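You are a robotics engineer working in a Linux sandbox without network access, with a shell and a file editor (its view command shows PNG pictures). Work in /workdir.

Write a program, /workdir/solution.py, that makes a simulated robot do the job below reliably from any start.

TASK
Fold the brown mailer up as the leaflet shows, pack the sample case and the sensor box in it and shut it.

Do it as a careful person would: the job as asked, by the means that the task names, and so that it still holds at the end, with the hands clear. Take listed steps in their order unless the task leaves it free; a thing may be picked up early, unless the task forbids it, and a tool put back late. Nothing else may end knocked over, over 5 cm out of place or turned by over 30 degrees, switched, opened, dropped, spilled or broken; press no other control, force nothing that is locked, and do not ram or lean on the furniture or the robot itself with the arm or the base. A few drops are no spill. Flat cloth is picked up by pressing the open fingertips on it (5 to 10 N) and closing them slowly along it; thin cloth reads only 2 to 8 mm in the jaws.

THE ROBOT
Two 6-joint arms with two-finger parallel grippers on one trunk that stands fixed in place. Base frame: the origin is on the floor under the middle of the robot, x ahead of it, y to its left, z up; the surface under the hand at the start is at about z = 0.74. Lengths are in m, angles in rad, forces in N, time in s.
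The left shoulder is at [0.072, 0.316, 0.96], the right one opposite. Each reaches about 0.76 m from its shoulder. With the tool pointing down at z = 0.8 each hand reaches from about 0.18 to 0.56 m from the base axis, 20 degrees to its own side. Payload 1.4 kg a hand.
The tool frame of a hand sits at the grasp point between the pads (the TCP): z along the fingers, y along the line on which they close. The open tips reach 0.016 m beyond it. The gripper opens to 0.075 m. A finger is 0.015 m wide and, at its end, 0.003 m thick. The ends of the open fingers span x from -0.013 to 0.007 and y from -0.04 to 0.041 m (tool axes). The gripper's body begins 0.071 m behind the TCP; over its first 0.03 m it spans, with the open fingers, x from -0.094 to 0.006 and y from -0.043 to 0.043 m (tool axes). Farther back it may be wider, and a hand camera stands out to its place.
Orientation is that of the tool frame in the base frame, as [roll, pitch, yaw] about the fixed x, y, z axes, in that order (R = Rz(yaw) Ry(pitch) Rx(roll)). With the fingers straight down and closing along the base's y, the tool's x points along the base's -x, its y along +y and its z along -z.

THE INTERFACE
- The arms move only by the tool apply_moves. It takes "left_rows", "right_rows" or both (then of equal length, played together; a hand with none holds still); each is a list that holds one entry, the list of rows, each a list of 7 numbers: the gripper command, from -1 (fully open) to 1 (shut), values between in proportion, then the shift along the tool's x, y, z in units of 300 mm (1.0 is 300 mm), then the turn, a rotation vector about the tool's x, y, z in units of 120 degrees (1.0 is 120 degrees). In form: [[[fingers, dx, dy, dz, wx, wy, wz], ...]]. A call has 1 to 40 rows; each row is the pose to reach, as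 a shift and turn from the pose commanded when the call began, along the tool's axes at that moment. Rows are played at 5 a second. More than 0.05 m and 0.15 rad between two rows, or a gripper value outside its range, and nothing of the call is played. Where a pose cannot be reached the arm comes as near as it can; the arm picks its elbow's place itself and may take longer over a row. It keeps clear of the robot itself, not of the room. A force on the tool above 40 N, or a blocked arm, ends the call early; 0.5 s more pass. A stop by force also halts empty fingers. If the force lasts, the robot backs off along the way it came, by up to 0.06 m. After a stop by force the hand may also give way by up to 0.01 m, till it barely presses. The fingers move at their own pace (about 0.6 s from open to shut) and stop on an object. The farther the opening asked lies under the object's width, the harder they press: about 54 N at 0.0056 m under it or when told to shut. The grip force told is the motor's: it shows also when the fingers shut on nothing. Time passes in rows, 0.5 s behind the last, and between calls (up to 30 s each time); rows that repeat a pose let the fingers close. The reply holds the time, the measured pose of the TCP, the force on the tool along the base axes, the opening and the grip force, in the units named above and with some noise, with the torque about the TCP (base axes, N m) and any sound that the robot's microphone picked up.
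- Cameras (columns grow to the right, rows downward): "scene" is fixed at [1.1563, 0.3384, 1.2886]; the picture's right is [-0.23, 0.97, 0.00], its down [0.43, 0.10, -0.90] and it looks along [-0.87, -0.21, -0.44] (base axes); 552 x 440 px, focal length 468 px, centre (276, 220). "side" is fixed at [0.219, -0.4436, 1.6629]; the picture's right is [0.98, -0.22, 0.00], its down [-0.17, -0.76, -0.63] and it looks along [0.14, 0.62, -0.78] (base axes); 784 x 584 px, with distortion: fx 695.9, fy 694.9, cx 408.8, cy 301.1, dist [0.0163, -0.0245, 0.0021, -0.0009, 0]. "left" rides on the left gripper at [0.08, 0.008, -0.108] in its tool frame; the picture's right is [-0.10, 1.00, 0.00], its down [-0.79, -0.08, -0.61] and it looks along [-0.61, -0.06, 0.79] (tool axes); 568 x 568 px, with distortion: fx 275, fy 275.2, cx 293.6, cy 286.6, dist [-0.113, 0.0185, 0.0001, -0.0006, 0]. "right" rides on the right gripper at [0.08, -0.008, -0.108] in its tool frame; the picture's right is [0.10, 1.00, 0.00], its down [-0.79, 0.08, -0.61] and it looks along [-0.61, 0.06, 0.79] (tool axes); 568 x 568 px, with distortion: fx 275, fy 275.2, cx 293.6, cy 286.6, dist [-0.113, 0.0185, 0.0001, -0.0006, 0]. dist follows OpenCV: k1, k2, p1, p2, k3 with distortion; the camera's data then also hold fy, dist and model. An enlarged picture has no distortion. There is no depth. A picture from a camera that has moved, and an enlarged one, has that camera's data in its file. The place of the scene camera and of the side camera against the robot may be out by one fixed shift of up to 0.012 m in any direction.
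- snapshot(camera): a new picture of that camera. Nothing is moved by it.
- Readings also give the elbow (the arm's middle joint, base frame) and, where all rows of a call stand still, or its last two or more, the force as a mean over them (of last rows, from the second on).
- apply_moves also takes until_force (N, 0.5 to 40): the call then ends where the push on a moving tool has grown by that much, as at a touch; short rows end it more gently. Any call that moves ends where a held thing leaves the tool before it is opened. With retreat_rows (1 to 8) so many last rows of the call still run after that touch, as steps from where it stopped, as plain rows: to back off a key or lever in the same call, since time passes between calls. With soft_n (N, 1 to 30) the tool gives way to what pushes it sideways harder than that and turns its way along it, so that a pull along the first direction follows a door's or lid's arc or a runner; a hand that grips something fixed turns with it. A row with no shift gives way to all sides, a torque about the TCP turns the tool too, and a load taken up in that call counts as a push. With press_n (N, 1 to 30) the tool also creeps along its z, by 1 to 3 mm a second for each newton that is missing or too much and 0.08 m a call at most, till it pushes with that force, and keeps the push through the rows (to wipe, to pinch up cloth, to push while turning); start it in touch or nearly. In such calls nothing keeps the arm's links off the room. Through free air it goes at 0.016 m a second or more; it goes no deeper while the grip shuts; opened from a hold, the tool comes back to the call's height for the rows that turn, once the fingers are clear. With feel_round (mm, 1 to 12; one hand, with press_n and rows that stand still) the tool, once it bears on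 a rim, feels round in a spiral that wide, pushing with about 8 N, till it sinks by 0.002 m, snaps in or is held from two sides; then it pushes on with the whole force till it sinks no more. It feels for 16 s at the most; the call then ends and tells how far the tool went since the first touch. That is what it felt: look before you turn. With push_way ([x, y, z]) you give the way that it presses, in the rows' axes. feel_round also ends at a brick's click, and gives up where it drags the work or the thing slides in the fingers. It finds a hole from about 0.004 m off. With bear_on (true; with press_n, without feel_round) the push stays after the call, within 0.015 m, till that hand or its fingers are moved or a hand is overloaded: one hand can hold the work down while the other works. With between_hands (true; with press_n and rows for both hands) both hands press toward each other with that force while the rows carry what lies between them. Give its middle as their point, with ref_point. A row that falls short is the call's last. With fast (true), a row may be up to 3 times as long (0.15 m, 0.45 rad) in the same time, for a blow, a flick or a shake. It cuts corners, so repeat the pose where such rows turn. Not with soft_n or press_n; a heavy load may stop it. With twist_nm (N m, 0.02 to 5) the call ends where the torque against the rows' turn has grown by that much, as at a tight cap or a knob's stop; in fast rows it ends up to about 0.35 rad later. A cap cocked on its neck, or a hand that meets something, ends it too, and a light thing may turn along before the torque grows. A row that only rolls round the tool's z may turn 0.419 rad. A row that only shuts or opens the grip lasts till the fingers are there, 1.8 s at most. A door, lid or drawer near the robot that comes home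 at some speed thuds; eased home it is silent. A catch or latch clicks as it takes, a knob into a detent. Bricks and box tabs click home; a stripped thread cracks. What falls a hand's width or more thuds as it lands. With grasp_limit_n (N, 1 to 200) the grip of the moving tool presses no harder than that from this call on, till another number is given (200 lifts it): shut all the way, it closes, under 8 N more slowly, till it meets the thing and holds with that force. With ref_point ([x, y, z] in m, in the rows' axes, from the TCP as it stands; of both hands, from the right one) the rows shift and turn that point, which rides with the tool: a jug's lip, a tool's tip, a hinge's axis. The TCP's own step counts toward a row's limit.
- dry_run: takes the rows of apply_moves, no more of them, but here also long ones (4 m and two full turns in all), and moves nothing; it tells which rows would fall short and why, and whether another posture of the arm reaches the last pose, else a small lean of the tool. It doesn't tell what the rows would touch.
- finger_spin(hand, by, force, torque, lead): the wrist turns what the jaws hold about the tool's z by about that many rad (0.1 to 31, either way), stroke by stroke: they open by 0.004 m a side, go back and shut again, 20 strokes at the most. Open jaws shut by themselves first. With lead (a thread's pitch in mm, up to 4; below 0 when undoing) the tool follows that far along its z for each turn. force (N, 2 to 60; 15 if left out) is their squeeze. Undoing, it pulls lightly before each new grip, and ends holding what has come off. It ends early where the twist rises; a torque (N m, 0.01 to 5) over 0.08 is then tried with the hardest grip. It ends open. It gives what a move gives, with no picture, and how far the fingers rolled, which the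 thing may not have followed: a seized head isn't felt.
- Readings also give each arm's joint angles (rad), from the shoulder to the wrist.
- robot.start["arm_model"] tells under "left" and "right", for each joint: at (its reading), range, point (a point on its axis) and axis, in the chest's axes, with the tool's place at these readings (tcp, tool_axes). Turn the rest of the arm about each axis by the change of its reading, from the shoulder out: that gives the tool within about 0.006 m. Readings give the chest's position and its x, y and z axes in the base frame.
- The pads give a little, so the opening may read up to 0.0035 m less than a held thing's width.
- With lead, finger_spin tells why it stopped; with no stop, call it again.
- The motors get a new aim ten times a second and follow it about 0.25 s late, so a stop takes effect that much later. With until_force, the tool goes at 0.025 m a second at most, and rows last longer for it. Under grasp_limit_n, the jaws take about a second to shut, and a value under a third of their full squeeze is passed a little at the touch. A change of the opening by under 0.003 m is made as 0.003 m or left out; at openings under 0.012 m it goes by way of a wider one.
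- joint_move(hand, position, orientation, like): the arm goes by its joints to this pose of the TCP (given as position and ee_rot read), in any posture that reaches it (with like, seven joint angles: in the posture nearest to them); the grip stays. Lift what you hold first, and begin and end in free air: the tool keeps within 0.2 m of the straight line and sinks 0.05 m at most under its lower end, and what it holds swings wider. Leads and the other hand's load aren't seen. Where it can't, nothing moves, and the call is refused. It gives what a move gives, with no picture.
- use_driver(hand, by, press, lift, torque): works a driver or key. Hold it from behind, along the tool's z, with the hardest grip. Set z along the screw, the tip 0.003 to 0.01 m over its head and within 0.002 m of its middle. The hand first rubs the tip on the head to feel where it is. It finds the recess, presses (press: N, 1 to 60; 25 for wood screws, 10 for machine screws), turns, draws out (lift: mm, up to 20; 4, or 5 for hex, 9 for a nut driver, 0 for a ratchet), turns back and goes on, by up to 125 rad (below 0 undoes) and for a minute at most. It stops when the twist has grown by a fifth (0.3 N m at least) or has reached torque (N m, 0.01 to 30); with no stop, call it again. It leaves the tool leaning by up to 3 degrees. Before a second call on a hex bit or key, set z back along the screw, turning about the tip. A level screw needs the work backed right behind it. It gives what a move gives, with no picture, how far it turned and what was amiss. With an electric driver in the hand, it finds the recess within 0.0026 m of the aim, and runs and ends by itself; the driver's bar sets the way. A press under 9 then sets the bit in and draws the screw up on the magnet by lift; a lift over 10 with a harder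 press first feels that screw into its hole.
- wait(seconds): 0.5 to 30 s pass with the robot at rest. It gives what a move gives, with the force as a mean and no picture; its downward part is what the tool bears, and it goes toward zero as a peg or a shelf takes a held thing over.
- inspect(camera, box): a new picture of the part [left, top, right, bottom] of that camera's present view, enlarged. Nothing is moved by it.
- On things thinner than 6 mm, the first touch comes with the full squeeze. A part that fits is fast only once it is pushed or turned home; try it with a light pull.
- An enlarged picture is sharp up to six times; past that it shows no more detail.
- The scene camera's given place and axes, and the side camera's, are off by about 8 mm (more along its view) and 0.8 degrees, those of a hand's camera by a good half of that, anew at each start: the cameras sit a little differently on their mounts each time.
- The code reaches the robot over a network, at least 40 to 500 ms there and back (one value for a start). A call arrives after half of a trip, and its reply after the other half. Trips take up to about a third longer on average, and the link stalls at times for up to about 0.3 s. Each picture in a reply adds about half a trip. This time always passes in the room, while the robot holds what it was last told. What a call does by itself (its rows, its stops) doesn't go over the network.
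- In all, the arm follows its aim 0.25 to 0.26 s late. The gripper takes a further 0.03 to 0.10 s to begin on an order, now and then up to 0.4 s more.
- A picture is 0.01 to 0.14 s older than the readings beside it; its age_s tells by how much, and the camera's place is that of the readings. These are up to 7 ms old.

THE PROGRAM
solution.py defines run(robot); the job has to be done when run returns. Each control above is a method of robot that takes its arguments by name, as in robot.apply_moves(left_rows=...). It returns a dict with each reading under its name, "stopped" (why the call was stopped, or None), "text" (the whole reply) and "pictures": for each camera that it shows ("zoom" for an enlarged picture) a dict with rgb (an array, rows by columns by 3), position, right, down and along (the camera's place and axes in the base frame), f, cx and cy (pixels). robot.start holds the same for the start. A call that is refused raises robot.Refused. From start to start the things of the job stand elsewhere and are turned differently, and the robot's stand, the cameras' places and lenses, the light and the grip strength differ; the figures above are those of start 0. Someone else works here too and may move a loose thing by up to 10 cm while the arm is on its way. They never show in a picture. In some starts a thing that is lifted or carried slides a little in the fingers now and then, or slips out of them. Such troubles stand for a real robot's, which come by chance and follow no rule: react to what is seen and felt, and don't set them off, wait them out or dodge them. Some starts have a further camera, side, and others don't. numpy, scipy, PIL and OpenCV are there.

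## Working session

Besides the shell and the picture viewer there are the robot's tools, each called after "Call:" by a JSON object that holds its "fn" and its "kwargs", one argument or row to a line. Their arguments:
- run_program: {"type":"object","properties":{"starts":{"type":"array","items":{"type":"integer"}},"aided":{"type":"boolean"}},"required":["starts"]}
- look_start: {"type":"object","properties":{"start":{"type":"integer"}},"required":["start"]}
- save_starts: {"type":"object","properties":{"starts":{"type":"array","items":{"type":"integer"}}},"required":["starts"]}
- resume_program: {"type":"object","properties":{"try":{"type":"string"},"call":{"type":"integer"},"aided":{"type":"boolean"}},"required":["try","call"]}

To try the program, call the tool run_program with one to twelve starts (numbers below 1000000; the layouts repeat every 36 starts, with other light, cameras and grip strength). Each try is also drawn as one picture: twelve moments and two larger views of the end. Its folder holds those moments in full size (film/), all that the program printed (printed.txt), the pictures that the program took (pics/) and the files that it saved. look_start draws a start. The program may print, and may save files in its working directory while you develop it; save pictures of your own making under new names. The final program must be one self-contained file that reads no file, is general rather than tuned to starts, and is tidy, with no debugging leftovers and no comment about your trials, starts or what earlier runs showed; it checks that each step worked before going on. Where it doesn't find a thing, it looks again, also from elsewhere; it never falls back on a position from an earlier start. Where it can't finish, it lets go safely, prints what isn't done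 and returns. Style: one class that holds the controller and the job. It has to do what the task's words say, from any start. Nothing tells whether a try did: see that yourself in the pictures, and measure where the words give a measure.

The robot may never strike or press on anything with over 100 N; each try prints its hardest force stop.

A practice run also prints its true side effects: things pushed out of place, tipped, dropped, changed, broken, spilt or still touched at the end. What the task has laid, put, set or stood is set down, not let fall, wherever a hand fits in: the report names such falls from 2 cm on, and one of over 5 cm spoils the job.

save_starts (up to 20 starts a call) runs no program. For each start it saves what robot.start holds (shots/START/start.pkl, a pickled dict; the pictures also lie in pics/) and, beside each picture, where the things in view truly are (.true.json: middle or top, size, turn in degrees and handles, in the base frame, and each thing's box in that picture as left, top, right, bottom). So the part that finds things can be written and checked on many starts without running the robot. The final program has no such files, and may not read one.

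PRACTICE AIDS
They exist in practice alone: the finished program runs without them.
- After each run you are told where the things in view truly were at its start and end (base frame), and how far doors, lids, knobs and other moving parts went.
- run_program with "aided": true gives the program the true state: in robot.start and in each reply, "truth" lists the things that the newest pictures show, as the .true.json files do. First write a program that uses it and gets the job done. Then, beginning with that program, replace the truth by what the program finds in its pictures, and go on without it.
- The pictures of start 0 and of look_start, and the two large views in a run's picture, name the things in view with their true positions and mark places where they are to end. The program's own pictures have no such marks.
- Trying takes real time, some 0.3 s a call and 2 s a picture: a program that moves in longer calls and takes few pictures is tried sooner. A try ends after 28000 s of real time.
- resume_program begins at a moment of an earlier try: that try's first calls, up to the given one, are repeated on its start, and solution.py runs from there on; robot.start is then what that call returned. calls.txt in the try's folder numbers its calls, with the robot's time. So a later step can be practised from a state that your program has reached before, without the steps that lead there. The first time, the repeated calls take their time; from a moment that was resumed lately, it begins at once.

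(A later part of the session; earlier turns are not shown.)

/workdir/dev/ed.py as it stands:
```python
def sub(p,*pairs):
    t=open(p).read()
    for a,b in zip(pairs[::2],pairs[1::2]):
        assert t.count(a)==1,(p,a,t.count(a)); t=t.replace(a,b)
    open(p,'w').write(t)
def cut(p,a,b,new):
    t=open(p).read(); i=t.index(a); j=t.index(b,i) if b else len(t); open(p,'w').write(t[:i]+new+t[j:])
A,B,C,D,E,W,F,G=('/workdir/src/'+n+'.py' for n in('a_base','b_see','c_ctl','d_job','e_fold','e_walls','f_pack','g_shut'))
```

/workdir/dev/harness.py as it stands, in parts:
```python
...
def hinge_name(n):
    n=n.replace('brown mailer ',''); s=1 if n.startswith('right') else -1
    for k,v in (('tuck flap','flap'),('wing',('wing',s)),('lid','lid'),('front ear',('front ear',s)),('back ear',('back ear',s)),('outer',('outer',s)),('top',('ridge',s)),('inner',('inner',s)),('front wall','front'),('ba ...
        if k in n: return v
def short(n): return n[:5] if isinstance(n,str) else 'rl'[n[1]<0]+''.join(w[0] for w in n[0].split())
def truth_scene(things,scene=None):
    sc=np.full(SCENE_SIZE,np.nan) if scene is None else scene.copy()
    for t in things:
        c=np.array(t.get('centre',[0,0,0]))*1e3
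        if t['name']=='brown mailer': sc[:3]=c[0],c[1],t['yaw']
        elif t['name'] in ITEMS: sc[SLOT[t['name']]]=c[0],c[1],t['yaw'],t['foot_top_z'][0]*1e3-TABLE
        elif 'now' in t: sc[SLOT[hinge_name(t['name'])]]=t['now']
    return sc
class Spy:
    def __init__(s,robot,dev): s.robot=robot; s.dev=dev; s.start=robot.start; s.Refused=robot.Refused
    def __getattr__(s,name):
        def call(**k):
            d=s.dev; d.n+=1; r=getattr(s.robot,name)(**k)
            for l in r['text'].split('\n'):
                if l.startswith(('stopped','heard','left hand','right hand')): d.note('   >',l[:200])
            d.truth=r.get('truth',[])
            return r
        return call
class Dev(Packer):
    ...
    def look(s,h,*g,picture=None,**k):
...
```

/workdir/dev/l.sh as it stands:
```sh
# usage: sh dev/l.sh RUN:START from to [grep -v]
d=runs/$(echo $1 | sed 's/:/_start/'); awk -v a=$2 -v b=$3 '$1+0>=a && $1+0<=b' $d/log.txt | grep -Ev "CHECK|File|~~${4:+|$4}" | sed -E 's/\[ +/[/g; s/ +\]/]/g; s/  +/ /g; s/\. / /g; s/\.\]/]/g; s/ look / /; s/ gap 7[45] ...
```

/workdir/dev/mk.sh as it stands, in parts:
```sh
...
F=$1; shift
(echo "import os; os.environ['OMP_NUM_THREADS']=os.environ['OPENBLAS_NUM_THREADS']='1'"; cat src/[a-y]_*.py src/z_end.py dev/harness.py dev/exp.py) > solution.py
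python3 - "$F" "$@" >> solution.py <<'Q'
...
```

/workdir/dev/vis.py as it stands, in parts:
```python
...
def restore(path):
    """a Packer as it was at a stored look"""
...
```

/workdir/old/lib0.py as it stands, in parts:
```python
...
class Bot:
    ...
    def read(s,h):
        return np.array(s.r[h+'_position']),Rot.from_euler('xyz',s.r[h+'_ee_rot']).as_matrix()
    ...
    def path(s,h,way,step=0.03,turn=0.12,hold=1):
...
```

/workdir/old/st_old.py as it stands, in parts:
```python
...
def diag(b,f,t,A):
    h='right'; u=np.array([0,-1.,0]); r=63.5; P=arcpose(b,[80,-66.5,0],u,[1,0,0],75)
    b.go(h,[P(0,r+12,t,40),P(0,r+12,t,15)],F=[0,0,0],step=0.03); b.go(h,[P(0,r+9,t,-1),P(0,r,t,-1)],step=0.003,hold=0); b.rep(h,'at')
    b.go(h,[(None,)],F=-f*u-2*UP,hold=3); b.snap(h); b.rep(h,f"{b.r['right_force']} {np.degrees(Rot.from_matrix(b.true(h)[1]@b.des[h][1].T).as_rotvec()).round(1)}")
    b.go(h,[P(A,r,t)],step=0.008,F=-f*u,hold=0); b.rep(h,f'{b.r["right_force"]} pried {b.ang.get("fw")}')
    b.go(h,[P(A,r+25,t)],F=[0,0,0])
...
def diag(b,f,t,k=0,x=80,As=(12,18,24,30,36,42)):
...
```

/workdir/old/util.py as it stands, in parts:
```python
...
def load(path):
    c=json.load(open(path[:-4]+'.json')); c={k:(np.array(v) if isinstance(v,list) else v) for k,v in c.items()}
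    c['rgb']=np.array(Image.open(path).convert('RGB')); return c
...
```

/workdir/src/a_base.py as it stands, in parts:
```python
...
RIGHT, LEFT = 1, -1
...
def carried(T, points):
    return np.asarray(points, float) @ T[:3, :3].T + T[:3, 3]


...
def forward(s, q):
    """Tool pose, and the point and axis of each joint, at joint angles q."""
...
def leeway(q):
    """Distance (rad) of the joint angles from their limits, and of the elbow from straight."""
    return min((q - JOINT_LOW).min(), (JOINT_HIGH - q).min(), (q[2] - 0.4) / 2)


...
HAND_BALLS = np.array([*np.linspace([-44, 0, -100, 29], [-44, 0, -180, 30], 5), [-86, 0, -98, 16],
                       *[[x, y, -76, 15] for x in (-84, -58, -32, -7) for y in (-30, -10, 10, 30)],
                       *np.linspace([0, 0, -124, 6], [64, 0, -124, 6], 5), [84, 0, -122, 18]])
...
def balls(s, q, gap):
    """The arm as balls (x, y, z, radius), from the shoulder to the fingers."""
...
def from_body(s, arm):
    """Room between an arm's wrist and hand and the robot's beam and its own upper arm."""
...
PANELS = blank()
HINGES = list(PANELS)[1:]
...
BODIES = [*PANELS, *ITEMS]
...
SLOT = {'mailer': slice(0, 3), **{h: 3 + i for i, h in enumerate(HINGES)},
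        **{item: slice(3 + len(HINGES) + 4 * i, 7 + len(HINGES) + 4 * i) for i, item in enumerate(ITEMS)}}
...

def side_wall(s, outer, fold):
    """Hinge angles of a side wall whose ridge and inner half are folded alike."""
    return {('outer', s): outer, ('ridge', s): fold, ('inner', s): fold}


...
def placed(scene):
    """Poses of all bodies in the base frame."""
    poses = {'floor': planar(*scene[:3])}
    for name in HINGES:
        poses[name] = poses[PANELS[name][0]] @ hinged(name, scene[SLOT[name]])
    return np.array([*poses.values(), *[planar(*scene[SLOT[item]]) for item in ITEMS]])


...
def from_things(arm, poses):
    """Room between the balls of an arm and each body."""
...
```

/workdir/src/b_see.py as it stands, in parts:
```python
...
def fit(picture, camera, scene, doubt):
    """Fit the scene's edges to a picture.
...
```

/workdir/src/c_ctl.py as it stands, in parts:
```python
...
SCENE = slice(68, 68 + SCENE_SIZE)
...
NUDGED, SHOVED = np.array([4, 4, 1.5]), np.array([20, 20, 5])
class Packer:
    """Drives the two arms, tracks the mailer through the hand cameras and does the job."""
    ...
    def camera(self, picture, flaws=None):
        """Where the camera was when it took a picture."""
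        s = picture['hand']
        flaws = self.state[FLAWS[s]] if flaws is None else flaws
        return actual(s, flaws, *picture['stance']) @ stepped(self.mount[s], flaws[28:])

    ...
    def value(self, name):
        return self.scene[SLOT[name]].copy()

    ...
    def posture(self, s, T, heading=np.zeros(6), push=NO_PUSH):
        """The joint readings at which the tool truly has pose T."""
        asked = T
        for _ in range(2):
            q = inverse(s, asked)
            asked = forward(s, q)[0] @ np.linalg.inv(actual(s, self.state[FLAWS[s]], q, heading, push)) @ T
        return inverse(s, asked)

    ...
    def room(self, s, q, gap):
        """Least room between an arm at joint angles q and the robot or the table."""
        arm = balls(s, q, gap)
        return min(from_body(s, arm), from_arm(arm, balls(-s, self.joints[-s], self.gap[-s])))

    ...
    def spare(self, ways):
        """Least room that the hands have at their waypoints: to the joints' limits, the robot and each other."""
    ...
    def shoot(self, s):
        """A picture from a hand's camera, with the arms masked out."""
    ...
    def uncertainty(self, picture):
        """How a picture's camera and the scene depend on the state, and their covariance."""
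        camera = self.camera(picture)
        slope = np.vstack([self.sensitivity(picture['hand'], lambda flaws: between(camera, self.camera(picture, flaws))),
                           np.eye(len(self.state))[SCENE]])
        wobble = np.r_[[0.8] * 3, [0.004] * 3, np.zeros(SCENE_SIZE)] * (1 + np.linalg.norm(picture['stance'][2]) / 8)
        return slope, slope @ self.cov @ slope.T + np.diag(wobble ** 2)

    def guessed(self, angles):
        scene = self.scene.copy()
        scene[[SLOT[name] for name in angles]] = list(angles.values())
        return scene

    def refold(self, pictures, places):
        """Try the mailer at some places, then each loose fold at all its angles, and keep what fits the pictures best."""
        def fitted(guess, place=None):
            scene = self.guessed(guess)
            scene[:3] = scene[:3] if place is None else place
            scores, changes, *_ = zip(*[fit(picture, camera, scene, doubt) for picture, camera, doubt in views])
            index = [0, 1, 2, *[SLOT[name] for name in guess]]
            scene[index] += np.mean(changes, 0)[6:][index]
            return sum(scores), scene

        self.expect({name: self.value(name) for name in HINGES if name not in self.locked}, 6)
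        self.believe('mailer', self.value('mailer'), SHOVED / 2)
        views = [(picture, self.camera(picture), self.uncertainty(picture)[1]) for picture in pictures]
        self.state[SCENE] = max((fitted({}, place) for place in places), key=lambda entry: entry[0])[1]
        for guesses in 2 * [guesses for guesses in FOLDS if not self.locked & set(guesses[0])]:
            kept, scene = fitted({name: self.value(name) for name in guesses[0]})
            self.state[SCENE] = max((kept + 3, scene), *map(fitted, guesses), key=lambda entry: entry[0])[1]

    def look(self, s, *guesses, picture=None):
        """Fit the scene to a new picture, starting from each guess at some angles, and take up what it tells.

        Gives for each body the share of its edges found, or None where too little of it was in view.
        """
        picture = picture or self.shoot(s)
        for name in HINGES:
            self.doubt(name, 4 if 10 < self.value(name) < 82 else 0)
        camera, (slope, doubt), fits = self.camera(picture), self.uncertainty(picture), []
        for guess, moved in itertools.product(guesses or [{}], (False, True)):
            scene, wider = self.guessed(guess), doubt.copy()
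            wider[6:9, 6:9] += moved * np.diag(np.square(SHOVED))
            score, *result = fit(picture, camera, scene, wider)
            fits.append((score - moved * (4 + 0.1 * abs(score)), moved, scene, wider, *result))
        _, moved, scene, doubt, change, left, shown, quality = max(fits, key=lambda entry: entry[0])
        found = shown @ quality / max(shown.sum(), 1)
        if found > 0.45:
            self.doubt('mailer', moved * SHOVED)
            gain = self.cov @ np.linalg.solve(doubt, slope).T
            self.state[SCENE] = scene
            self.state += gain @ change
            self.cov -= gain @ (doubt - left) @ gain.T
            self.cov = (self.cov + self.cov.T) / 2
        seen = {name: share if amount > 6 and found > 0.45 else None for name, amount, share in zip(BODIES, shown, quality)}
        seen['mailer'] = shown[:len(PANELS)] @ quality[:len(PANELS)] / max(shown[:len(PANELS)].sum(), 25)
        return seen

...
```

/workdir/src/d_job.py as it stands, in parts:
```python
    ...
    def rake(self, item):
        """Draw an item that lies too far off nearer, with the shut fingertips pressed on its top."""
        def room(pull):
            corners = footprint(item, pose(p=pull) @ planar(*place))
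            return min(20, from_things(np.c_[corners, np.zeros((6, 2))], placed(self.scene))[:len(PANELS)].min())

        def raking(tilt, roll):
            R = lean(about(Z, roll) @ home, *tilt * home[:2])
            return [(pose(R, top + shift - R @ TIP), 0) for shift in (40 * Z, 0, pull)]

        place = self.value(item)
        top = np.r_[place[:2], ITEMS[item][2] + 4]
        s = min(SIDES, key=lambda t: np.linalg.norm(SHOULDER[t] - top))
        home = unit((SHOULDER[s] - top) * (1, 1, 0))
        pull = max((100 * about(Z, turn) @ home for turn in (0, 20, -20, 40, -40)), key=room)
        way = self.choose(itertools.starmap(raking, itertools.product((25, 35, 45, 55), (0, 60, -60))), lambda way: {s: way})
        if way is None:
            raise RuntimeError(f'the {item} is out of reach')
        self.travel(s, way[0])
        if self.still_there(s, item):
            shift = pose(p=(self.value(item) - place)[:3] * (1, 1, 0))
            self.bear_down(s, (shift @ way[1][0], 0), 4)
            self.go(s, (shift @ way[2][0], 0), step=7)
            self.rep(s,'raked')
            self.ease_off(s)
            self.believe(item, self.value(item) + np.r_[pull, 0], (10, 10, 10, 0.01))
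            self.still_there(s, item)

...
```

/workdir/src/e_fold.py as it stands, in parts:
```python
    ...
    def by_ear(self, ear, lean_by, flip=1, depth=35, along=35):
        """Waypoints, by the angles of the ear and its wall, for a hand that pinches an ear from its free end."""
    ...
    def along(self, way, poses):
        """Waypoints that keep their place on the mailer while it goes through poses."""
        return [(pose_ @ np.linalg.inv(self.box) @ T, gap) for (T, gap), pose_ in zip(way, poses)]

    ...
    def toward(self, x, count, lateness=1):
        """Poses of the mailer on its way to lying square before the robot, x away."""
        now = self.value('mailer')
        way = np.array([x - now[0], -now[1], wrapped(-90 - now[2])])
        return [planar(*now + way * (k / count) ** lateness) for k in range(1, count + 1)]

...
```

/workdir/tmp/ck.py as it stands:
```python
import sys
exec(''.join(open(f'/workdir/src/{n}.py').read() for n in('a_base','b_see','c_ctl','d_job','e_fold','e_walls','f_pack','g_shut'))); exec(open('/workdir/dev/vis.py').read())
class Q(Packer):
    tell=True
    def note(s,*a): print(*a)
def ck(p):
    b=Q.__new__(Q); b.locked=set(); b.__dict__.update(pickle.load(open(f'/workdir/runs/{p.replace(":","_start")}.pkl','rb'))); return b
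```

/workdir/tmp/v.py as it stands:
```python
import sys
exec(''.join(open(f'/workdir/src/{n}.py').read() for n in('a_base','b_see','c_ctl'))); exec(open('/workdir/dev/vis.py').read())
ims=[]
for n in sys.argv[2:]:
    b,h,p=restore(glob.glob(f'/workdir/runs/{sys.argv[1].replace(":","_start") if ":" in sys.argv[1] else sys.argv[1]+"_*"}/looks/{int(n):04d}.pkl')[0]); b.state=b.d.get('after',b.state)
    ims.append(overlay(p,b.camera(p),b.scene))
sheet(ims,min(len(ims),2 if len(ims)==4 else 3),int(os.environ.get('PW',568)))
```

```bash
cd /workdir; python3 - <<'Q'
import sys; sys.path.insert(0,'dev')
from ed import *
sub(D,"itertools.product((25, 35, 45, 55), (0, 60, -60))","itertools.product((25, 35, 45, 55, 65), (90, -90))")
sub(C,"and the robot or the table.","and the robot.")
Q
cat > tmp/t.py <<'Q'
exec(open('tmp/ck.py').read())
exec(open('dev/harness.py').read().split('class Spy')[0])
for name in ('103:8/mishap328','103:8/mishap391',glob.glob('runs/103_start68/mishap*.pkl')[0][5:-4].replace('_start',':')):
  b=ck(name); print(name,b.value('mailer'),b.wall_x,b.depth,b.value('front'),b.value('back'))
  wall='front'; goal=42; start=b.value(wall); ear=('front ear',RIGHT); poses=b.toward(b.wall_x,8,3)
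  for lb in range(-40,60,12):
    pinch=b.by_ear(ear,lb,1,38,35)
    way=[pinch(*a) for a in np.linspace((80,start),(91,goal),9)[1:]]
    W=[pinch(80,start,56,30),pinch(80,start),*b.along(way,poses)[3::4]]
    print(lb,[(round(300*leeway(q:=b.posture(RIGHT,T))),round(from_body(RIGHT,balls(RIGHT,q,g)))) for T,g in W], np.round(q,1)) if -30<lb<35 else 0
Q
python3 tmp/t.py; grep -h MISHAP runs/103_start68/log.txt
```

```text
103:8/mishap328 [408.1  -1.  -90.9] 408.0 848.0 0.30698366566786217 23.159345780612007
-28 [(134, -10), (137, -23), (257, 48), (132, 130)] [0.5 0.8 1.5 1.1 1.4 0.4]
-16 [(195, 21), (193, 1), (224, 84), (49, 129)] [0.4 1.  1.2 1.4 1.3 0.3]
-4 [(262, 57), (255, 37), (153, 119), (-44, 121)] [0.4 1.2 0.9 1.7 1.3 0.3]
8 [(216, 94), (237, 72), (74, 125), (-181, 126)] [0.4 1.6 0.2 2.1 1.2 0.2]
20 [(137, 128), (171, 106), (-12, 114), (-220, 129)] [0.4 1.7 0.2 2.3 1.2 0.1]
32 [(53, 112), (89, 119), (-116, 116), (-260, 111)] [0.4 1.8 0.2 2.4 1.2 0. ]
103:8/mishap391 [408.7  -2.1 -90.8] 408.0 848.0 -1.1242331335372646 21.23594441369813
-28 [(124, -14), (129, -26), (259, 46), (132, 130)] [0.5 0.8 1.5 1.1 1.4 0.4]
-16 [(185, 17), (184, -3), (227, 81), (49, 128)] [0.4 1.  1.2 1.4 1.3 0.3]
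-4 [(252, 52), (246, 31), (158, 116), (-44, 120)] [0.4 1.2 0.9 1.7 1.3 0.3]
8 [(226, 89), (242, 67), (79, 125), (-181, 126)] [0.4 1.6 0.2 2.1 1.2 0.2]
20 [(147, 125), (181, 101), (-6, 114), (-220, 128)] [0.4 1.7 0.2 2.3 1.2 0.1]
32 [(64, 113), (99, 121), (-107, 115), (-260, 111)] [0.4 1.8 0.2 2.4 1.2 0. ]
103:68/mishap176 [389.   -1.9 -90.2] 390 760.0 0.4358911448748741 23.318101773166855
-28 [(126, -12), (128, -38), (265, 30), (153, 106)] [0.5 0.7 1.6 1.  1.5 0.5]
-16 [(181, 17), (179, -12), (235, 63), (78, 135)] [0.5 0.9 1.4 1.3 1.4 0.4]
-4 [(244, 44), (236, 18), (174, 95), (-3, 122)] [0.5 1.1 1.1 1.5 1.3 0.3]
8 [(233, 76), (249, 51), (101, 126), (-100, 120)] [0.5 1.4 0.7 1.9 1.3 0.3]
20 [(159, 109), (194, 83), (23, 115), (-210, 129)] [0.4 1.7 0.2 2.2 1.2 0.2]
32 [(81, 115), (116, 113), (-62, 110), (-249, 114)] [0.4 1.8 0.2 2.4 1.2 0.1]
176 MISHAP the front wall is out of reach ['f', 'fold_tray', 'crease_wall', 'crank']
```

```bash
cd /workdir; cat > tmp/t.py <<'Q'
exec(open('tmp/ck.py').read())
for name in ('103:8/mishap391','103:68/mishap176'):
  b=ck(name); print(name)
  wall='front'; start=b.value(wall); ear=('front ear',RIGHT); poses=b.toward(b.wall_x,8,3)
  for depth,along,goal,e1 in ((38,35,42,91),(38,27,42,91),(30,35,42,91),(46,35,42,91),(38,35,37,91),(38,35,42,80),(38,35,42,100)):
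    res=[]
    for lb in range(-24,6,1):
      pinch=b.by_ear(ear,lb,1,depth,along)
      way=[pinch(*a) for a in np.linspace((80,start),(e1,goal),9)[1:]]
      res.append((round(b.spare({RIGHT:[pinch(80,start,56,30),pinch(80,start),*b.along(way,poses)[3::4]]})),lb))
    print(depth,along,goal,e1,max(res))
Q
python3 tmp/t.py; sed -n '/^PANELS/,/^HINGES/p' src/a_base.py | head -30 | cut -c1-170
```

```text
103:8/mishap391
38 35 42 91 (11, -11)
38 27 42 91 (15, -12)
30 35 42 91 (10, -10)
46 35 42 91 (10, -13)
38 35 37 91 (23, -7)
38 35 42 80 (23, -7)
38 35 42 100 (-1, -15)
103:68/mishap176
38 35 42 91 (11, -6)
38 27 42 91 (14, -7)
30 35 42 91 (10, -5)
46 35 42 91 (14, -8)
38 35 37 91 (24, -2)
38 35 42 80 (24, -2)
38 35 42 100 (0, -10)
PANELS = blank()
HINGES = list(PANELS)[1:]
```

```bash
cd /workdir; for r in 0 8 13 24 27 35 39 68; do echo "$r: $(grep -E '^[0-9]+ top' runs/103_start$r/log.txt | head -3 | sed -E 's/ r err \[[^]]*\]//; s/gap [0-9.]+//; s/box\[[^]]*\]//; s/ top//; s/[lr][ri]:-?[0-9]+//g; s/  +/ /g' | tr '\n' '|' | cut -c1-200)"; done; W=170 sh dev/l.sh 103:13 270 300 | cut -c1-170
```

```text
0: 523 back:63 rfe:67 rbe:92 ro:49 |535 front:40 rfe:90 ro:45 lfe:66 lo:47 |582 rbe:90 ro:42 lfe:88 lbe:88 lo:38|
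8: 321 back:63 rfe:29 rbe:91 ro:50 |
13: 243 back:63 rfe:33 rbe:91 ro:50|255 front:40 rfe:88 ro:43 lo:47|329 back:61 rbe:94 |
24: 451 back:63 flap:0 rfe:67 rbe:93 ro:50 |463 front:40 rfe:90 ro:47 lo:47 |510 rbe:90 lfe:98 lbe:87 lo:38 |
27: 213 back:63 rfe:60 rbe:92|225 front:40 rfe:90 ro:49|265 back:63 lid:-0 rbe:87 ro:49|
35: 226 back:58 rfe:68 rbe:92 ro:46|238 front:41 rfe:90 lo:47|284 rbe:91 lbe:87 lo:38|
39: 202 back:63 rbe:92 ro:50|214 front:39 rfe:90 ro:44 |260 front:92 rbe:90 ro:43 lfe:88 lbe:87 lo:39|
68: 169 back:63 rfe:60 rbe:92 ro:49|202 front:37 rfe:92 rbe:65 ro:46 lo:46 |248 rbe:90 ro:43 lfe:88 lbe:88 lo:38|
271 swept r err [2.3 -10.8 -3.7] box[403 11 -89] front:35 rfe:67 ro:43 lfe:66 lo:47
273 swept r err [0.4 0.2 1.6] front:66 rfe:67 ro:43 lfe:66 lo:46
275 pinch r err [3.3 8.2 6.7] gap 2.5 box[409 11 -86] front:63 rfe:67 ro:42 lo:42
277 up r err [-0.2 8.1 7.6] gap 2.5 front:89 rfe:86 ro:42 lfe:86 lo:42
282 hauled r err [-3 10.8 9.4] gap 2.5 box[384 -5 -89] front:89 rfe:86 ro:42 lfe:86 lo:42
287 hauled r err [-1.2 2.8 8.9] gap 2.5 box[376 -9 -90] front:92 rfe:88 ro:42 lfe:88 lo:42
289 l 0.74 d[-6.9 -4.4 -0.1] box[368.7 -6.8 -90.4] e[-7.3 2.2 -0.4] front=92(1.0) rfe=84!88(-) ro=70!42(-) lfe=85!88(-) lbe=63(-) lo=43(0.6)
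295 press l err [0.9 -2.9 1.8] gap 67.3 rfe:88 ro:42 lfe:88 lo:38
299 r 0.48 d[0.4 -0.1 -0] box[368.7 -6.5 -90.4] e[-7.3 2.5 -0.4] front=95(-) rfe=90(-) ro=73!42(0.4) lfe=85!88(-) lo=44!38(1.0)
299 MISHAP the mailer is not where it was ['f', 'fold_tray', 'f', 'stand_walls', 'crank', 'take', 'sight']
```

```bash
cd /workdir; PW=450 python3 tmp/v.py 103:13 289 299; W=170 sh dev/l.sh 103:27 226 240; W=170 sh dev/l.sh 103:13 300 380 | head -24
```

```text
231 r 0.71 d[7.5 -9.2 0.2] box[398.7 7.5 -89.9] e[-2.3 1.5 0.1] front=18(1.0) rfe=53!68(0.8) ro=61!49(0.1)
231 == stand_walls
237 r 0.47 d[3.9 -2.9 0] box[401.2 11.7 -89.7] e[0.2 5.7 0.3] rfe=59!67(0.3) rbe=64(0.4) ro=64!49(-) lfe=69!66(0.9)
237 MISHAP the mailer is not where it was ['f', 'fold_tray', 'f', 'stand_walls', 'raise_front', 'sight']
323 l 0.84 d[-0.5 0.2 0.2] box[371.5 -8.9 -90.8] e[-6.5 0.1 0.2] front=51(0.5) rfe=70!67(-) rbe=31!66(0.9) ro=44(0.4) lfe=67(1.0) lo=41(0.9) lr=-3!0(-) li=-3!1(0.9)
323 r 0.75 d[0 0.9 0] box[371.3 -8.8 -90.9] e[-6.7 0.2 0.1] front=54(0.5) rfe=65(-) rbe=32!66(0.2) ri=-2!1(1.0) lbe=60!64(0.9) lo=43!38(0.9) lr=-3!0(-) li=-3!1(0.9)
323 l 0.84 d[0.5 0.2 0.4] box[371.2 -8.7 -90.9] e[-6.8 0.3 0.1] front=50(0.9) rbe=31!66(0.9) ro=46!42(0.4) ri=-2!1(1.0) lbe=62(0.9) lo=42!38(-) lr=-3!0(-) li=-3!1(-)
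323 == fold_tray
326 r 0.60 d[-0.6 0.9 -0] box[370.6 -9.1 -91] e[-7.4 -0.1 -0] front=50!53(-) rbe=34!66(0.1) ro=44(0.2) lr=-3!0(-) li=-3!1(-)
328 pinch r err [1.3 -0.3 -1] gap 1.9 box[378 -11 -92] rbe:80 ri:1 li:1
329 top r err [3 -8.4 0.1] gap 1.9 box[379 -7 -87] back:61 rbe:94 ri:1 li:1
335 r 0.32 d[0 0 0] box[390 0 -90] e[-11 3 0] back=30(-) rbe=34!66(-) lr=-3!0(-) li=-3!1(-)
335 MISHAP the mailer is not where it was ['f', 'fold_tray', 'crease_wall', 'sight']
355 r 0.45 d[1.9 1 -0] box[389.5 -1.4 -90.1] e[-11.5 1.6 -0.1] front=19!53(-) back=-0(-) rfe=0!67(0.0) rbe=64(0.7) ro=-1!42(0.0) lfe=93!67(-) lbe=61!64(0.8) lo=103!40(-) 
355 l 0.51 d[-0.4 0.1 -0] box[389.2 -1.7 -90.2] e[-11.8 1.3 -0.2] front=20!53(-) rfe=0!67(-) ro=3!42(-) rr=3(-) ri=3(0.1) lfe=94!67(0.1) lo=102!40(0.1) lr=95!0(0.1) li=92
355 r 0.58 d[-0.7 -0.5 0.1] box[389.4 -1.9 -90.2] e[-11.6 1.1 -0.2] front=20!53(0.0) back=-0!25(-) rfe=0!67(-) ro=3!42(-) lfe=94!67(0.0) lo=102!40(-) lr=95!0(0.1) li=92!1
373 l 0.49 d[-1.2 0.7 0.1] box[392.8 -1.8 -90.1] e[-8.2 1.2 -0.1] front=87!53(0.6) back=-4(-) lid=4(-) rfe=73!67(-) rbe=48!66(0.7) ro=60!42(0.2) lfe=41!67(0.3) lbe=60!64(
373 r 0.41 d[3 0 0.1] box[393.4 1.3 -90.3] e[-7.6 4.3 -0.3] front=88!53(0.3) flap=-3(0.9) rfe=70(0.3) rbe=49!66(0.2) ro=52!42(0.3) lfe=41!67(-) lbe=57!64(0.7) lo=53!40(0.
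373 l 0.61 d[-3.6 -4.9 0.6] box[400 -1.7 -89] e[-1 1.3 1] front=87!53(0.8) back=-5!25(-) rbe=46!66(0.8) ro=54!42(0.3) lfe=41!67(-) lbe=63(0.5) lo=55!40(0.3) lr=4!0(-)
373 MISHAP cannot find the mailer ['attempt', 'find_mailer']
```

View /workdir/tmp/a.png

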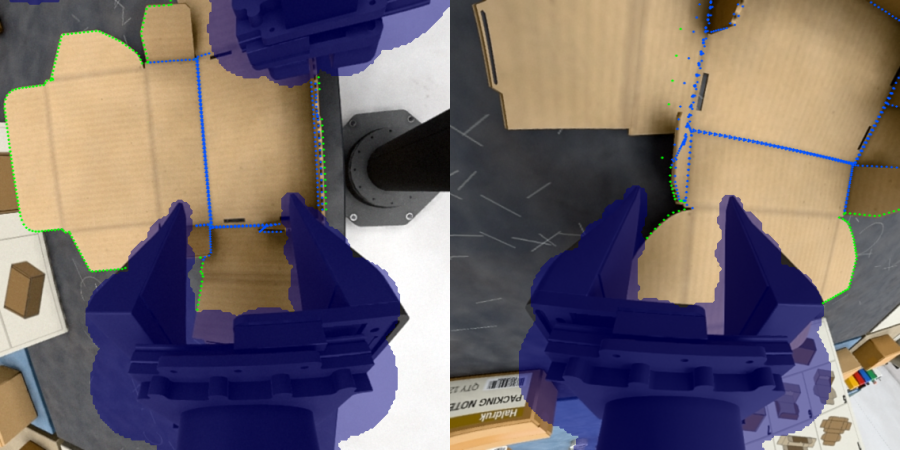

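```bash
cd /workdir; PW=500 python3 tmp/v.py 103:27 231 237; sed -n '/^def visible/,/^def shade/p' src/b_see.py
```

```text
def visible(picture, camera, scene):
    """The edge points that should show: their rows, pixels, normals, weights, and on which side no card lies."""
    poses, eye = placed(scene), camera[:3, 3]
    points = edge_points(EDGES, poses)
    keep = sample(picture['clear'], pixels(picture, camera, points)) > 0.99
    edges, points = EDGES[keep], points[keep]
    keep = (1 - cast(poses, eye, points)[0]) * np.linalg.norm(points - eye, axis=1) < 1.0
    edges, points = edges[keep], points[keep]
    uv = pixels(picture, camera, points)
    way, across = edge_points(edges, poses, edges[:, 4:7]) - points, edge_points(edges, poses, edges[:, 7:] * Z) - points
    along = pixels(picture, camera, points + way) - uv
    normal = unit(along + 1e-9) @ [[0, 1], [-1, 0]]
    aside = unit(np.cross(points - eye, way))
    aside *= 4 / ((pixels(picture, camera, points + aside) - uv) * normal).sum(1)[:, None]
    (near, face, body), (far, other, second) = cast(poses, eye, points - aside), cast(poses, eye, points + aside)
    rise = ((near[:, None] * (points - aside - eye) - far[:, None] * (points + aside - eye)) * face).sum(1)
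    differ = ((face * other).sum(1) < 0.93) | (abs(rise) > 5) | (np.maximum(near, far) == 99)
    band = abs(((pixels(picture, camera, points + across) - uv) * normal).sum(1))
    keep = differ & (np.minimum(near, far) < 99) & ((((points - eye) * across).sum(1) > 0) | (band > 4))
    bare = ((far == 99) | (second >= len(PANELS))) * 1 - ((near == 99) | (body >= len(PANELS)))
    weight = np.minimum(np.linalg.norm(along, axis=1) / 1.5, 1.5)
    return edges[keep], uv[keep], normal[keep], weight[keep], bare[keep]


def steps_across(picture, edges, uv, normal, bare, reach):
    """Strength and exact offset of the brightness steps along each edge point's normal."""
    offsets = np.arange(-reach - 5, reach + 6)
    line = uv[:, None] + offsets[:, None] * normal[:, None]
    along = (normal @ [[0, 2], [-2, 0]])[:, None]
    light = sum(sample(picture['light'], line + k * along, (40,) * 3) for k in (-1, 0, 1))
    card, clear = sample(picture['card'], line), sample(picture['clear'], line)
    step = np.linalg.norm((light[:, 2:] - light[:, :-2]) / (light[:, 2:] + light[:, :-2]), axis=2)
    before, here, after = step[:, 3:-5], step[:, 4:-4], step[:, 5:-3]
    strength = np.maximum(here - 0.02, 0) / (here + 0.04) * ((here >= before) & (here > after))
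    strength *= np.minimum(clear[:, 2:-8], clear[:, 8:-2]) > 0.99
    low, high, bare = card[:, :-10], card[:, 10:], bare[:, None]
    inside, outside = np.where(bare > 0, low, high), np.where(bare > 0, high, low)
    fits = np.where(bare, np.maximum(inside, card[:, 5:-5]) * (1 - 0.6 * outside), 0.8 * np.maximum(low, high))
    strength *= np.where(edges[:, :1] < len(PANELS), fits, 1)
    exact = offsets[5:-5] + np.clip((before - after) / (2 * (before + after - 2 * here) - 1e-9), -0.5, 0.5)
    return strength.astype('f4'), exact.astype('f4')


def align(slope, weight, strength, exact, starts, blurs, spent):
    """Pull many starts onto the steps found, coarse to fine; slope is pixels per unit of spread."""
    reach, rows, size = strength.shape[1] // 2, np.arange(len(slope)), slope.shape[1]
    squares = (slope[:, :, None] * slope[:, None]).reshape(len(slope), -1).astype('f4')

    def blurred(table, blur):
        return cv2.GaussianBlur(table, (0, 1), blur, borderType=cv2.BORDER_CONSTANT) * blur * 2.507

    def cells(z):
        return rows, np.clip(np.rint(z @ slope.T).astype(int) + reach, 0, 2 * reach)

    z = starts
    for blur in blurs:
        mass = blurred(strength, blur) + 1e-6
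        goal, trust = blurred(strength * exact, blur) / mass, weight[:, None] * mass / (mass + 0.3) / (1 + blur ** 2)
        for _ in range(2):
            at = cells(z)
            information = (trust[at].astype('f4') @ squares).reshape(-1, size, size) + np.eye(size)
            z = np.linalg.solve(information, ((trust[at] * goal[at]) @ slope - spent)[..., None])[..., 0]
    return z, np.minimum(mass[cells(z)], 0.8), information


def fit(picture, camera, scene, doubt):
    """Fit the scene's edges to a picture.

    The unknowns are a step of the camera and a change of the scene, with covariance `doubt`.
    Gives a score, the change, its covariance, and for each body how much of it showed and how well.
    """
    root, rng = np.linalg.cholesky(doubt), np.random.default_rng(0)
    z = np.zeros(len(doubt))
    for tries, blurs in ((96, (6, 3, 1.5)), (32, (3, 1.5)), (1, (1.5, 1.1))):
        change = root @ z
        edges, uv, normal, weight, bare = visible(picture, stepped(camera, change[:6]), scene + change[6:])
        if len(edges) < 20:
            return -1e3, 0 * z, doubt, np.zeros(len(BODIES)), np.zeros(len(BODIES))
        points, slope = edge_points(edges, placed(scene + change[6:])), []
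        for k, nudge in enumerate(np.diag(np.sqrt(np.diag(doubt)) * 1e-2)):
            moved = edge_points(edges, placed(scene + (change + nudge)[6:])) if k >= 6 else points
            shifted = pixels(picture, stepped(camera, (change + nudge)[:6]), moved)
            slope.append(((shifted - uv) * normal).sum(1) / nudge[k])
        slope = np.transpose(slope) @ root
        reach = int(np.clip(3 * np.percentile(np.linalg.norm(slope, axis=1), 95), 10, 70)) if tries > 1 else 8
        strength, exact = steps_across(picture, edges, uv, normal, bare, reach)
        starts = rng.normal(size=(tries, len(z))) * np.linspace(0, 1.5, tries)[:, None]
        if tries < 96:
            starts *= rng.random(starts.shape) < 0.15
        step, match, information = align(slope, weight, strength, exact, starts, blurs, z)
        score = (match - 0.25) @ weight - 0.5 * ((z + step) ** 2).sum(1)
        best = score.argmax()
        z = z + step[best]
    body = edges[:, 0].astype(int)
    weight = weight * np.where((bare == 0) & (body < len(PANELS)), 0.3, 1)
    shown = np.bincount(body, weight, len(BODIES))
    quality = np.bincount(body, weight * (match[0] > 0.25), len(BODIES)) / np.maximum(shown, 1e-6)
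    return score[0], root @ z, root @ np.linalg.solve(information[0], root.T), shown, quality


def colours(picture, camera):
    """Add maps (0 to 1) of the colours that the items have, bright ones judged against the table."""
    red_green, green_blue = picture['tint'].transpose(2, 0, 1)
    light, card = picture['light'].mean(2), picture['card']
    spots = pixels(picture, camera, grid(range(300, 660, 15), range(-380, 460, 15), [0]))
    bare = sample(light, spots)[(sample(picture['clear'], spots) > 0.99) & (sample(card, spots) < 0.1)]
    bright = np.clip((light / (np.median(bare) if len(bare) > 20 else 120) - 1.3) / 0.15, 0, 1)
    maps = {'white': bright * (1 - card) * (red_green + green_blue > -0.15),
            'blue': (-red_green - green_blue - 0.15) / 0.1, 'red': (red_green - np.maximum(green_blue, 0) - 0.15) / 0.1,
            'green': (np.minimum(-red_green, 2 * green_blue + 0.03) - 0.03) / 0.05}
    picture.update({name: np.clip(image, 0, 1).astype('f4') for name, image in maps.items()})


def shade(views, colour, points):
```

View /workdir/tmp/a.png

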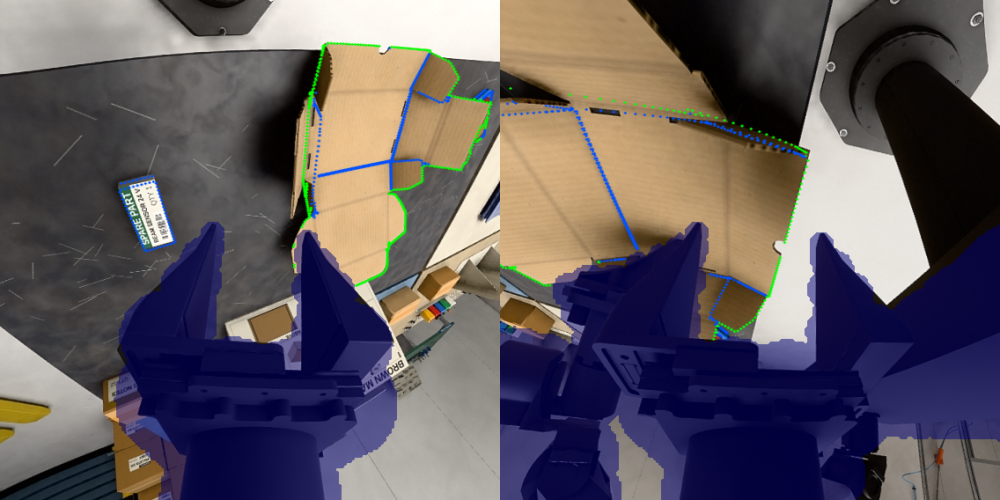

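```bash
cd /workdir; cat dev/vis.py | head -30; cat > tmp/t.py <<'Q'
import sys,collections
exec(open('tmp/ck.py').read())
exec(open('dev/harness.py').read().split('class Spy')[0])
T=collections.Counter()
for f in sorted(glob.glob('runs/103_start*/looks/*.pkl')):
    d=pickle.load(open(f,'rb'))
    if 'after' not in d or d['guesses']: continue
    b0,b1=d['state'][SCENE],d['after'][SCENE]; tr=truth_scene(d['reply']['truth'])
    big=[n for n in HINGES if abs(b1[SLOT[n]]-b0[SLOT[n]])>6 and np.isfinite(tr[SLOT[n]])]
    if not big: continue
    b,h,p=restore(f); sg={n:np.sqrt(b.cov[68+SLOT[n],68+SLOT[n]]) for n in big}; seen=Packer.look(b,h,picture=p)
    for n in big:
        i=SLOT[n]; gain=abs(b0[i]-tr[i])-abs(b1[i]-tr[i]); q=seen[n]
        T[('none' if q is None else '<.35' if q<.35 else '<.6' if q<.6 else 'good','helped' if gain>3 else 'hurt' if gain<-3 else 'same', 'wide' if sg[n]>8.5 else 'narrow')]+=1
for k in sorted(T): print(k,T[k])
Q
OMP_NUM_THREADS=1 timeout 550 python3 tmp/t.py
```

```text
import json,glob,pickle,time,sys,os
os.environ.setdefault('OMP_NUM_THREADS','1')
from PIL import Image
np.set_printoptions(precision=2,suppress=True,linewidth=200)
def loadpic(path):
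    c=json.load(open(path[:-4]+'.json')); c['rgb']=np.array(Image.open(path).convert('RGB')); return c
def campose(c): return pose(np.array([c['right'],c['down'],c['along']]).T,np.array(c['position'])*1e3-[0,0,TABLE])
def overlay(pic,cam,scene,k=1,col=None):
    im=pic['rgb'].copy(); im[pic['clear']<0.5]=im[pic['clear']<0.5]//2+np.array([0,0,60],'u1'); im=cv2.resize(im,None,fx=k,fy=k,interpolation=cv2.INTER_CUBIC)
    e,uv,n,w,bare=visible(pic,cam,scene)
    for p,b in zip(uv,bare): cv2.circle(im,tuple(np.rint(((p+.5)*k-.5)*16).astype(int)),int(14*max(1,k*0.7)),(0,255,0) if b else (0,80,255),-1,cv2.LINE_AA,4)
    return im
def sheet(ims,cols,w=None,out='tmp/a.png'):
    if w: ims=[cv2.resize(i,(w,w*i.shape[0]//i.shape[1]),interpolation=cv2.INTER_AREA) for i in ims]
    ims=list(ims)+[ims[0]*0]*(-len(ims)%cols); Image.fromarray(np.vstack([np.hstack(ims[i:i+cols]) for i in range(0,len(ims),cols)])).save(out)
def hinge_name(n):
    n=n.replace('brown mailer ',''); s=1 if n.startswith('right') else -1
    for k,v in (('tuck flap','flap'),('wing',('wing',s)),('lid','lid'),('front ear',('front ear',s)),('back ear',('back ear',s)),('outer',('outer',s)),('top',('ridge',s)),('inner',('inner',s)),('front wall','front'),('back wall','back')):
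        if k in n: return v
def truth_scene(things,scene=None):
    sc=np.full(SCENE_SIZE,np.nan) if scene is None else scene.copy()
    for t in things:
        c=np.array(t.get('centre',[0,0,0]))*1e3
        if t['name']=='brown mailer': sc[:3]=c[0],c[1],t['yaw']
        elif t['name'] in ITEMS: sc[SLOT[t['name']]]=c[0],c[1],t['yaw'],t['foot_top_z'][0]*1e3-TABLE
        elif 'now' in t: sc[SLOT[hinge_name(t['name'])]]=t['now']
    return sc
def restore(path):
    """a Packer as it was at a stored look"""
    d=pickle.load(open(path,'rb')); b=Packer.__new__(Packer)
('<.35', 'helped', 'narrow') 3
('<.35', 'hurt', 'narrow') 6
('<.6', 'helped', 'narrow') 5
('<.6', 'hurt', 'narrow') 6
('<.6', 'same', 'narrow') 1
('good', 'helped', 'narrow') 14
('good', 'hurt', 'narrow') 5
('none', 'helped', 'narrow') 4
('none', 'hurt', 'narrow') 1
('none', 'same', 'narrow') 1
```

```bash
cd /workdir; python3 - <<'Q'
import sys; sys.path.insert(0,'dev')
from ed import *
cut(C,"        picture = picture or self.shoot(s)\n        for name in HINGES:","        found = shown @ quality","""        def fitted(guess, moved):
            scene, wider = self.guessed(guess), doubt.copy()
            wider[6:9, 6:9] += moved * np.diag(np.square(SHOVED))
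            score, *result = fit(picture, camera, scene, wider)
            return score - moved * (4 + 0.1 * abs(score)), guess, moved, scene, wider, *result

        picture = picture or self.shoot(s)
        loose = [name for name in HINGES if 10 < self.value(name) < 82]
        for name in loose:
            self.doubt(name, 4)
        camera, (slope, doubt) = self.camera(picture), self.uncertainty(picture)
        best = max(itertools.starmap(fitted, itertools.product(guesses or [{}], (False, True))), key=first)
        for name in loose:
            part = np.array([name in lineage(body) for body in BODIES])
            if best[-2][part].sum() > 8 and best[-2][part] @ best[-1][part] < 0.45 * best[-2][part].sum():
                score, guess, moved, scene, *_ = best
                others = [fitted({**guess, name: scene[SLOT[name]] + turn}, moved) for turn in (-28, -14, 14, 28)]
                best = max([best, *[other for other in others if other[0] > score + 4
                                    and other[-2][part] @ other[-1][part] > 0.6 * max(other[-2][part].sum(), 8)]], key=first)
        _, _, moved, scene, doubt, change, left, shown, quality = best
""")
sub(C,"for place in places), key=lambda entry: entry[0])","for place in places), key=first)","*map(fitted, guesses), key=lambda entry: entry[0])","*map(fitted, guesses), key=first)")
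sub(A,"def side_wall(s",'''def lineage(body):
    """A body and the panels that it hangs on."""
    return [body, *lineage(PANELS[body][0])] if body in HINGES else [body]


def side_wall(s''')
Q
grep -n "^import\|^from" src/a_base.py; grep -n "lambda [a-z]*: [a-z]*\[0\])" src/*.py | cut -c1-150; sed -n '/^def blank/,/^PANELS/p' src/a_base.py | cut -c1-190 | head -32
```

```text
7:import itertools
8:import re
10:import cv2
11:import numpy as np
src/e_fold.py:190:        return max(offers, key=lambda offer: offer[0])[1:] if offers else None
src/e_fold.py:210:        return [offer[1:] for offer in sorted(offers, key=lambda offer: offer[0])]
def blank():
    """The panels as (parent, point on the hinge, direction away from it, outline), lying flat."""
    def whole(half):
        return half + [(-x, y) for x, y in half[::-1] if x]

    panels = {
        'floor': (None, (0, 0), (0, 1), whole([(108.3, -66.5), (108.3, 66.5)])),
        'front': ('floor', (0, -66.5), (0, -1), whole([(105, -66.5), (105, -130), (10, -130), (7.2, -122.5),
                                                       (0, -119.5)])),
        'back': ('floor', (0, 66.5), (0, 1), whole([(105, 66.5), (105, 131.4)])),
        'lid': ('back', (0, 131.4), (0, 1), whole([(97, 131.4), (97, 261.3)])),
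        'flap': ('lid', (0, 261.3), (0, 1), whole([(92.3, 261.3), (92.3, 299), (90.5, 308), (84, 316), (72, 319.5)]))}
    ear = [(105, 69), (163, 69.5), (167, 73.5), (167, 112), (141.5, 126), (105, 127.5)]
    inner = [(180, 63.3), (242, 60.3), (242, 47), (245, 46), (245, 24), (242, 23)]
    for s in SIDES:
        for name, parent, hinge, outline in (
                ('front ear', 'front', 105, [(x, -y) for x, y in ear]), ('back ear', 'back', 105, ear),
                ('outer', 'floor', 108.3, [(108.3, 67.3), (173.2, 67.3), (173.2, -67.3), (108.3, -67.3)]),
                ('ridge', ('outer', s), 173.2, [(173.2, 63.3), (180, 63.3), (180, -63.3), (173.2, -63.3)]),
                ('inner', ('ridge', s), 180, inner + [(x, -y) for x, y in inner[::-1]]),
                ('wing', 'lid', 97, [(97, 133), (117, 139.5), (135, 160), (152.5, 188), (152.5, 234.5), (97, 253.5)])):
            panels[name, s] = (parent, (s * hinge, 0), (s, 0), [(s * x, y) for x, y in outline])
    return panels


CARD = 3.0
PANELS = blank()
```

```bash
cd /workdir; sed -i 's/key=first)/key=by_score)/' src/c_ctl.py; sed -i 's/key=lambda offer: offer\[0\])/key=by_score)/' src/e_fold.py; sed -i 's/^import re$/import operator\nimport re/' src/a_base.py; sed -n 1,24p src/a_base.py; cat > tmp/t.py <<'Q'
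import sys,collections
exec(open('tmp/ck.py').read())
exec(open('dev/harness.py').read().split('class Spy')[0])
T=collections.Counter(); k=int(sys.argv[1]); t0=time.process_time(); N=0
for f in sorted(glob.glob('runs/103_start*/looks/*.pkl'))[k::2]:
    d=pickle.load(open(f,'rb'))
    if 'after' not in d: continue
    b1=d['after'][SCENE]; tr=truth_scene(d['reply']['truth'])
    if not ((b1[3:3+len(HINGES)]>10)&(b1[3:3+len(HINGES)]<82)).any(): continue
    b,h,p=restore(f); seen=Packer.look(b,h,*d['guesses'],picture=p); N+=1
    for n in HINGES:
        i=SLOT[n]
        if abs(b.scene[i]-b1[i])>5: print(f[14:].replace('/looks',''),short(n),'old %.0f new %.0f true %.0f'%(b1[i],b.scene[i],tr[i]),'q %.2f'%seen['mailer'])
print(N,(time.process_time()-t0)/N)
Q
```

```text
"""Fold the brown mailer, pack the sample case and the sensor box in it, and shut it.

Lengths are in mm and z counts from the table top. Hinge angles, yaws and leans are in degrees.
The mailer's frame lies in the middle of its floor, x to the right and y toward the lid.
A side s is +1 for the right hand or the mailer's right half, and -1 for the left.
"""
import itertools
import operator
import re

import cv2
import numpy as np

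RIGHT, LEFT = 1, -1
SIDES = (RIGHT, LEFT)
NAME = {RIGHT: 'right', LEFT: 'left'}
TABLE = 740.0
X, Y, Z = np.eye(3)


# ---------------------------------------------------------------- poses

def unit(v):
    v = np.asarray(v, float)
```

```bash
cd /workdir; sed -i 's/^X, Y, Z = np.eye(3)$/X, Y, Z = np.eye(3)\nby_score = operator.itemgetter(0)/' src/a_base.py; export OMP_NUM_THREADS=1; (timeout 560 python3 tmp/t.py 0 > tmp/o0 2>&1 & timeout 560 python3 tmp/t.py 1 > tmp/o1 2>&1; wait); cat tmp/o0 tmp/o1 | tail -40
```

```text
0/0587.pkl ro old 71 new 43 true nan q 0.78
13/0249.pkl ro old 59 new 43 true 43 q 0.79
13/0326.pkl rbe old 34 new 66 true 66 q 0.75
35/0250.pkl rr old 20 new 11 true 11 q 0.64
39/0128.pkl rfe old 78 new 98 true 68 q 0.87
39/0257.pkl ro old 66 new 43 true 43 q 0.65
39/0267.pkl ro old 67 new 42 true nan q 0.84
39/0328.pkl lo old 53 new 89 true nan q 0.74
68/0245.pkl rbe old 48 new 65 true 64 q 0.77
209 0.3003550163492823
0/0579.pkl ro old 66 new 44 true 42 q 0.70
0/0589.pkl ro old 67 new 43 true nan q 0.80
13/0299.pkl ro old 73 new 43 true 42 q 0.66
13/0313.pkl rbe old 32 new 64 true 66 q 0.87
24/0457.pkl ro old 59 new 47 true 47 q 0.74
24/0469.pkl ro old 59 new 47 true 47 q 0.74
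27/0237.pkl rfe old 59 new 67 true 67 q 0.70
27/0237.pkl ro old 64 new 51 true 49 q 0.70
35/0232.pkl ro old 46 new 39 true 44 q 0.79
35/0232.pkl rr old 13 new 21 true 11 q 0.79
39/0208.pkl ro old 60 new 43 true 44 q 0.80
39/0220.pkl ro old 60 new 43 true 44 q 0.81
39/0265.pkl ro old 69 new 42 true nan q 0.83
68/0175.pkl ro old 61 new 45 true 46 q 0.77
68/0186.pkl rbe old 38 new 64 true 65 q 0.79
68/0236.pkl rbe old 41 new 65 true 64 q 0.85
214 0.350252060224299
```

```bash
cd /workdir; sed -n '/^def from_things/,/^def /p' src/a_base.py; cat > tmp/t.py <<'Q'
exec(open('tmp/ck.py').read())
for r in (8,13,0,39):
  b=ck(glob.glob(f'runs/103_start{r}/crease_blank*.pkl')[0][5:-4].replace('_start',':')); print(r,b.value('mailer'),b.wall_x)
  wall='back'; start=b.value(wall); ear=('back ear',RIGHT); poses=b.toward(b.wall_x,8,3); out=[]
  for lb in range(-40,60,9):
    pinch=b.by_ear(ear,lb,1,38,35)
    way=[pinch(*a) for a in np.linspace((80,start),(84,63),9)[1:]]
    sp=b.spare({RIGHT:[pinch(80,start,56,30),pinch(80,start),*b.along(way,poses)[3::4]]})
    c=[]
    for T,g in way[3::2]:
      arm=balls(RIGHT,b.posture(RIGHT,T),g)[-len(HAND_BALLS)-22:]; arm[:,:3]=carried(T@np.linalg.inv(forward(RIGHT,b.posture(RIGHT,T))[0]),arm[:,:3])
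      c.append(from_things(arm,placed(b.scene))[BODIES.index(('front ear',RIGHT))])
    out.append(f'{lb}:{sp:.0f}/{min(c):.0f}')
  print(*out)
Q
python3 tmp/t.py
```

```text
def from_things(arm, poses):
    """Room between the balls of an arm and each body."""
    local = np.einsum('bij,bni->bnj', poses[:, :3, :3], arm[:, :3] - poses[:, None, :3, 3])
    d = local @ PLANES[..., :3].transpose(0, 2, 1) + PLANES[:, None, :, 3]
    faces, rim = d[..., :2].max(2), d[..., 2:].max(2)
    return (np.hypot(np.maximum(faces, 0), np.maximum(rim, 0)) - arm[:, 3]).min(1)


8 [411.96   2.81 -90.42] 408.0
-40:-263/-24 -31:-192/-16 -22:-100/-14 -13:9/-16 -4:62/-14 5:-24/-15 14:-50/1 23:-86/25 32:-121/49 41:-155/70 50:-189/89 59:-223/106
13 [387.65   1.72 -90.22] 390
-40:-289/-27 -31:-214/-18 -22:-116/-13 -13:-3/-18 -4:56/-13 5:21/-17 14:-36/-0 23:-72/24 32:-107/47 41:-141/69 50:-175/88 59:-209/105
0 [333.44   0.81 -90.14] 390
-40:-302/-23 -31:-227/-15 -22:-128/-15 -13:-12/-14 -4:46/-15 5:85/-14 14:62/2 23:-81/26 32:-114/49 41:-146/71 50:-178/90 59:-210/107
39 [383.15   3.97 -89.79] 390
-40:-300/-23 -31:-224/-16 -22:-125/-14 -13:-9/-15 -4:50/-15 5:56/-14 14:-37/2 23:-72/26 32:-107/49 41:-141/71 50:-175/90 59:-208/106
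```

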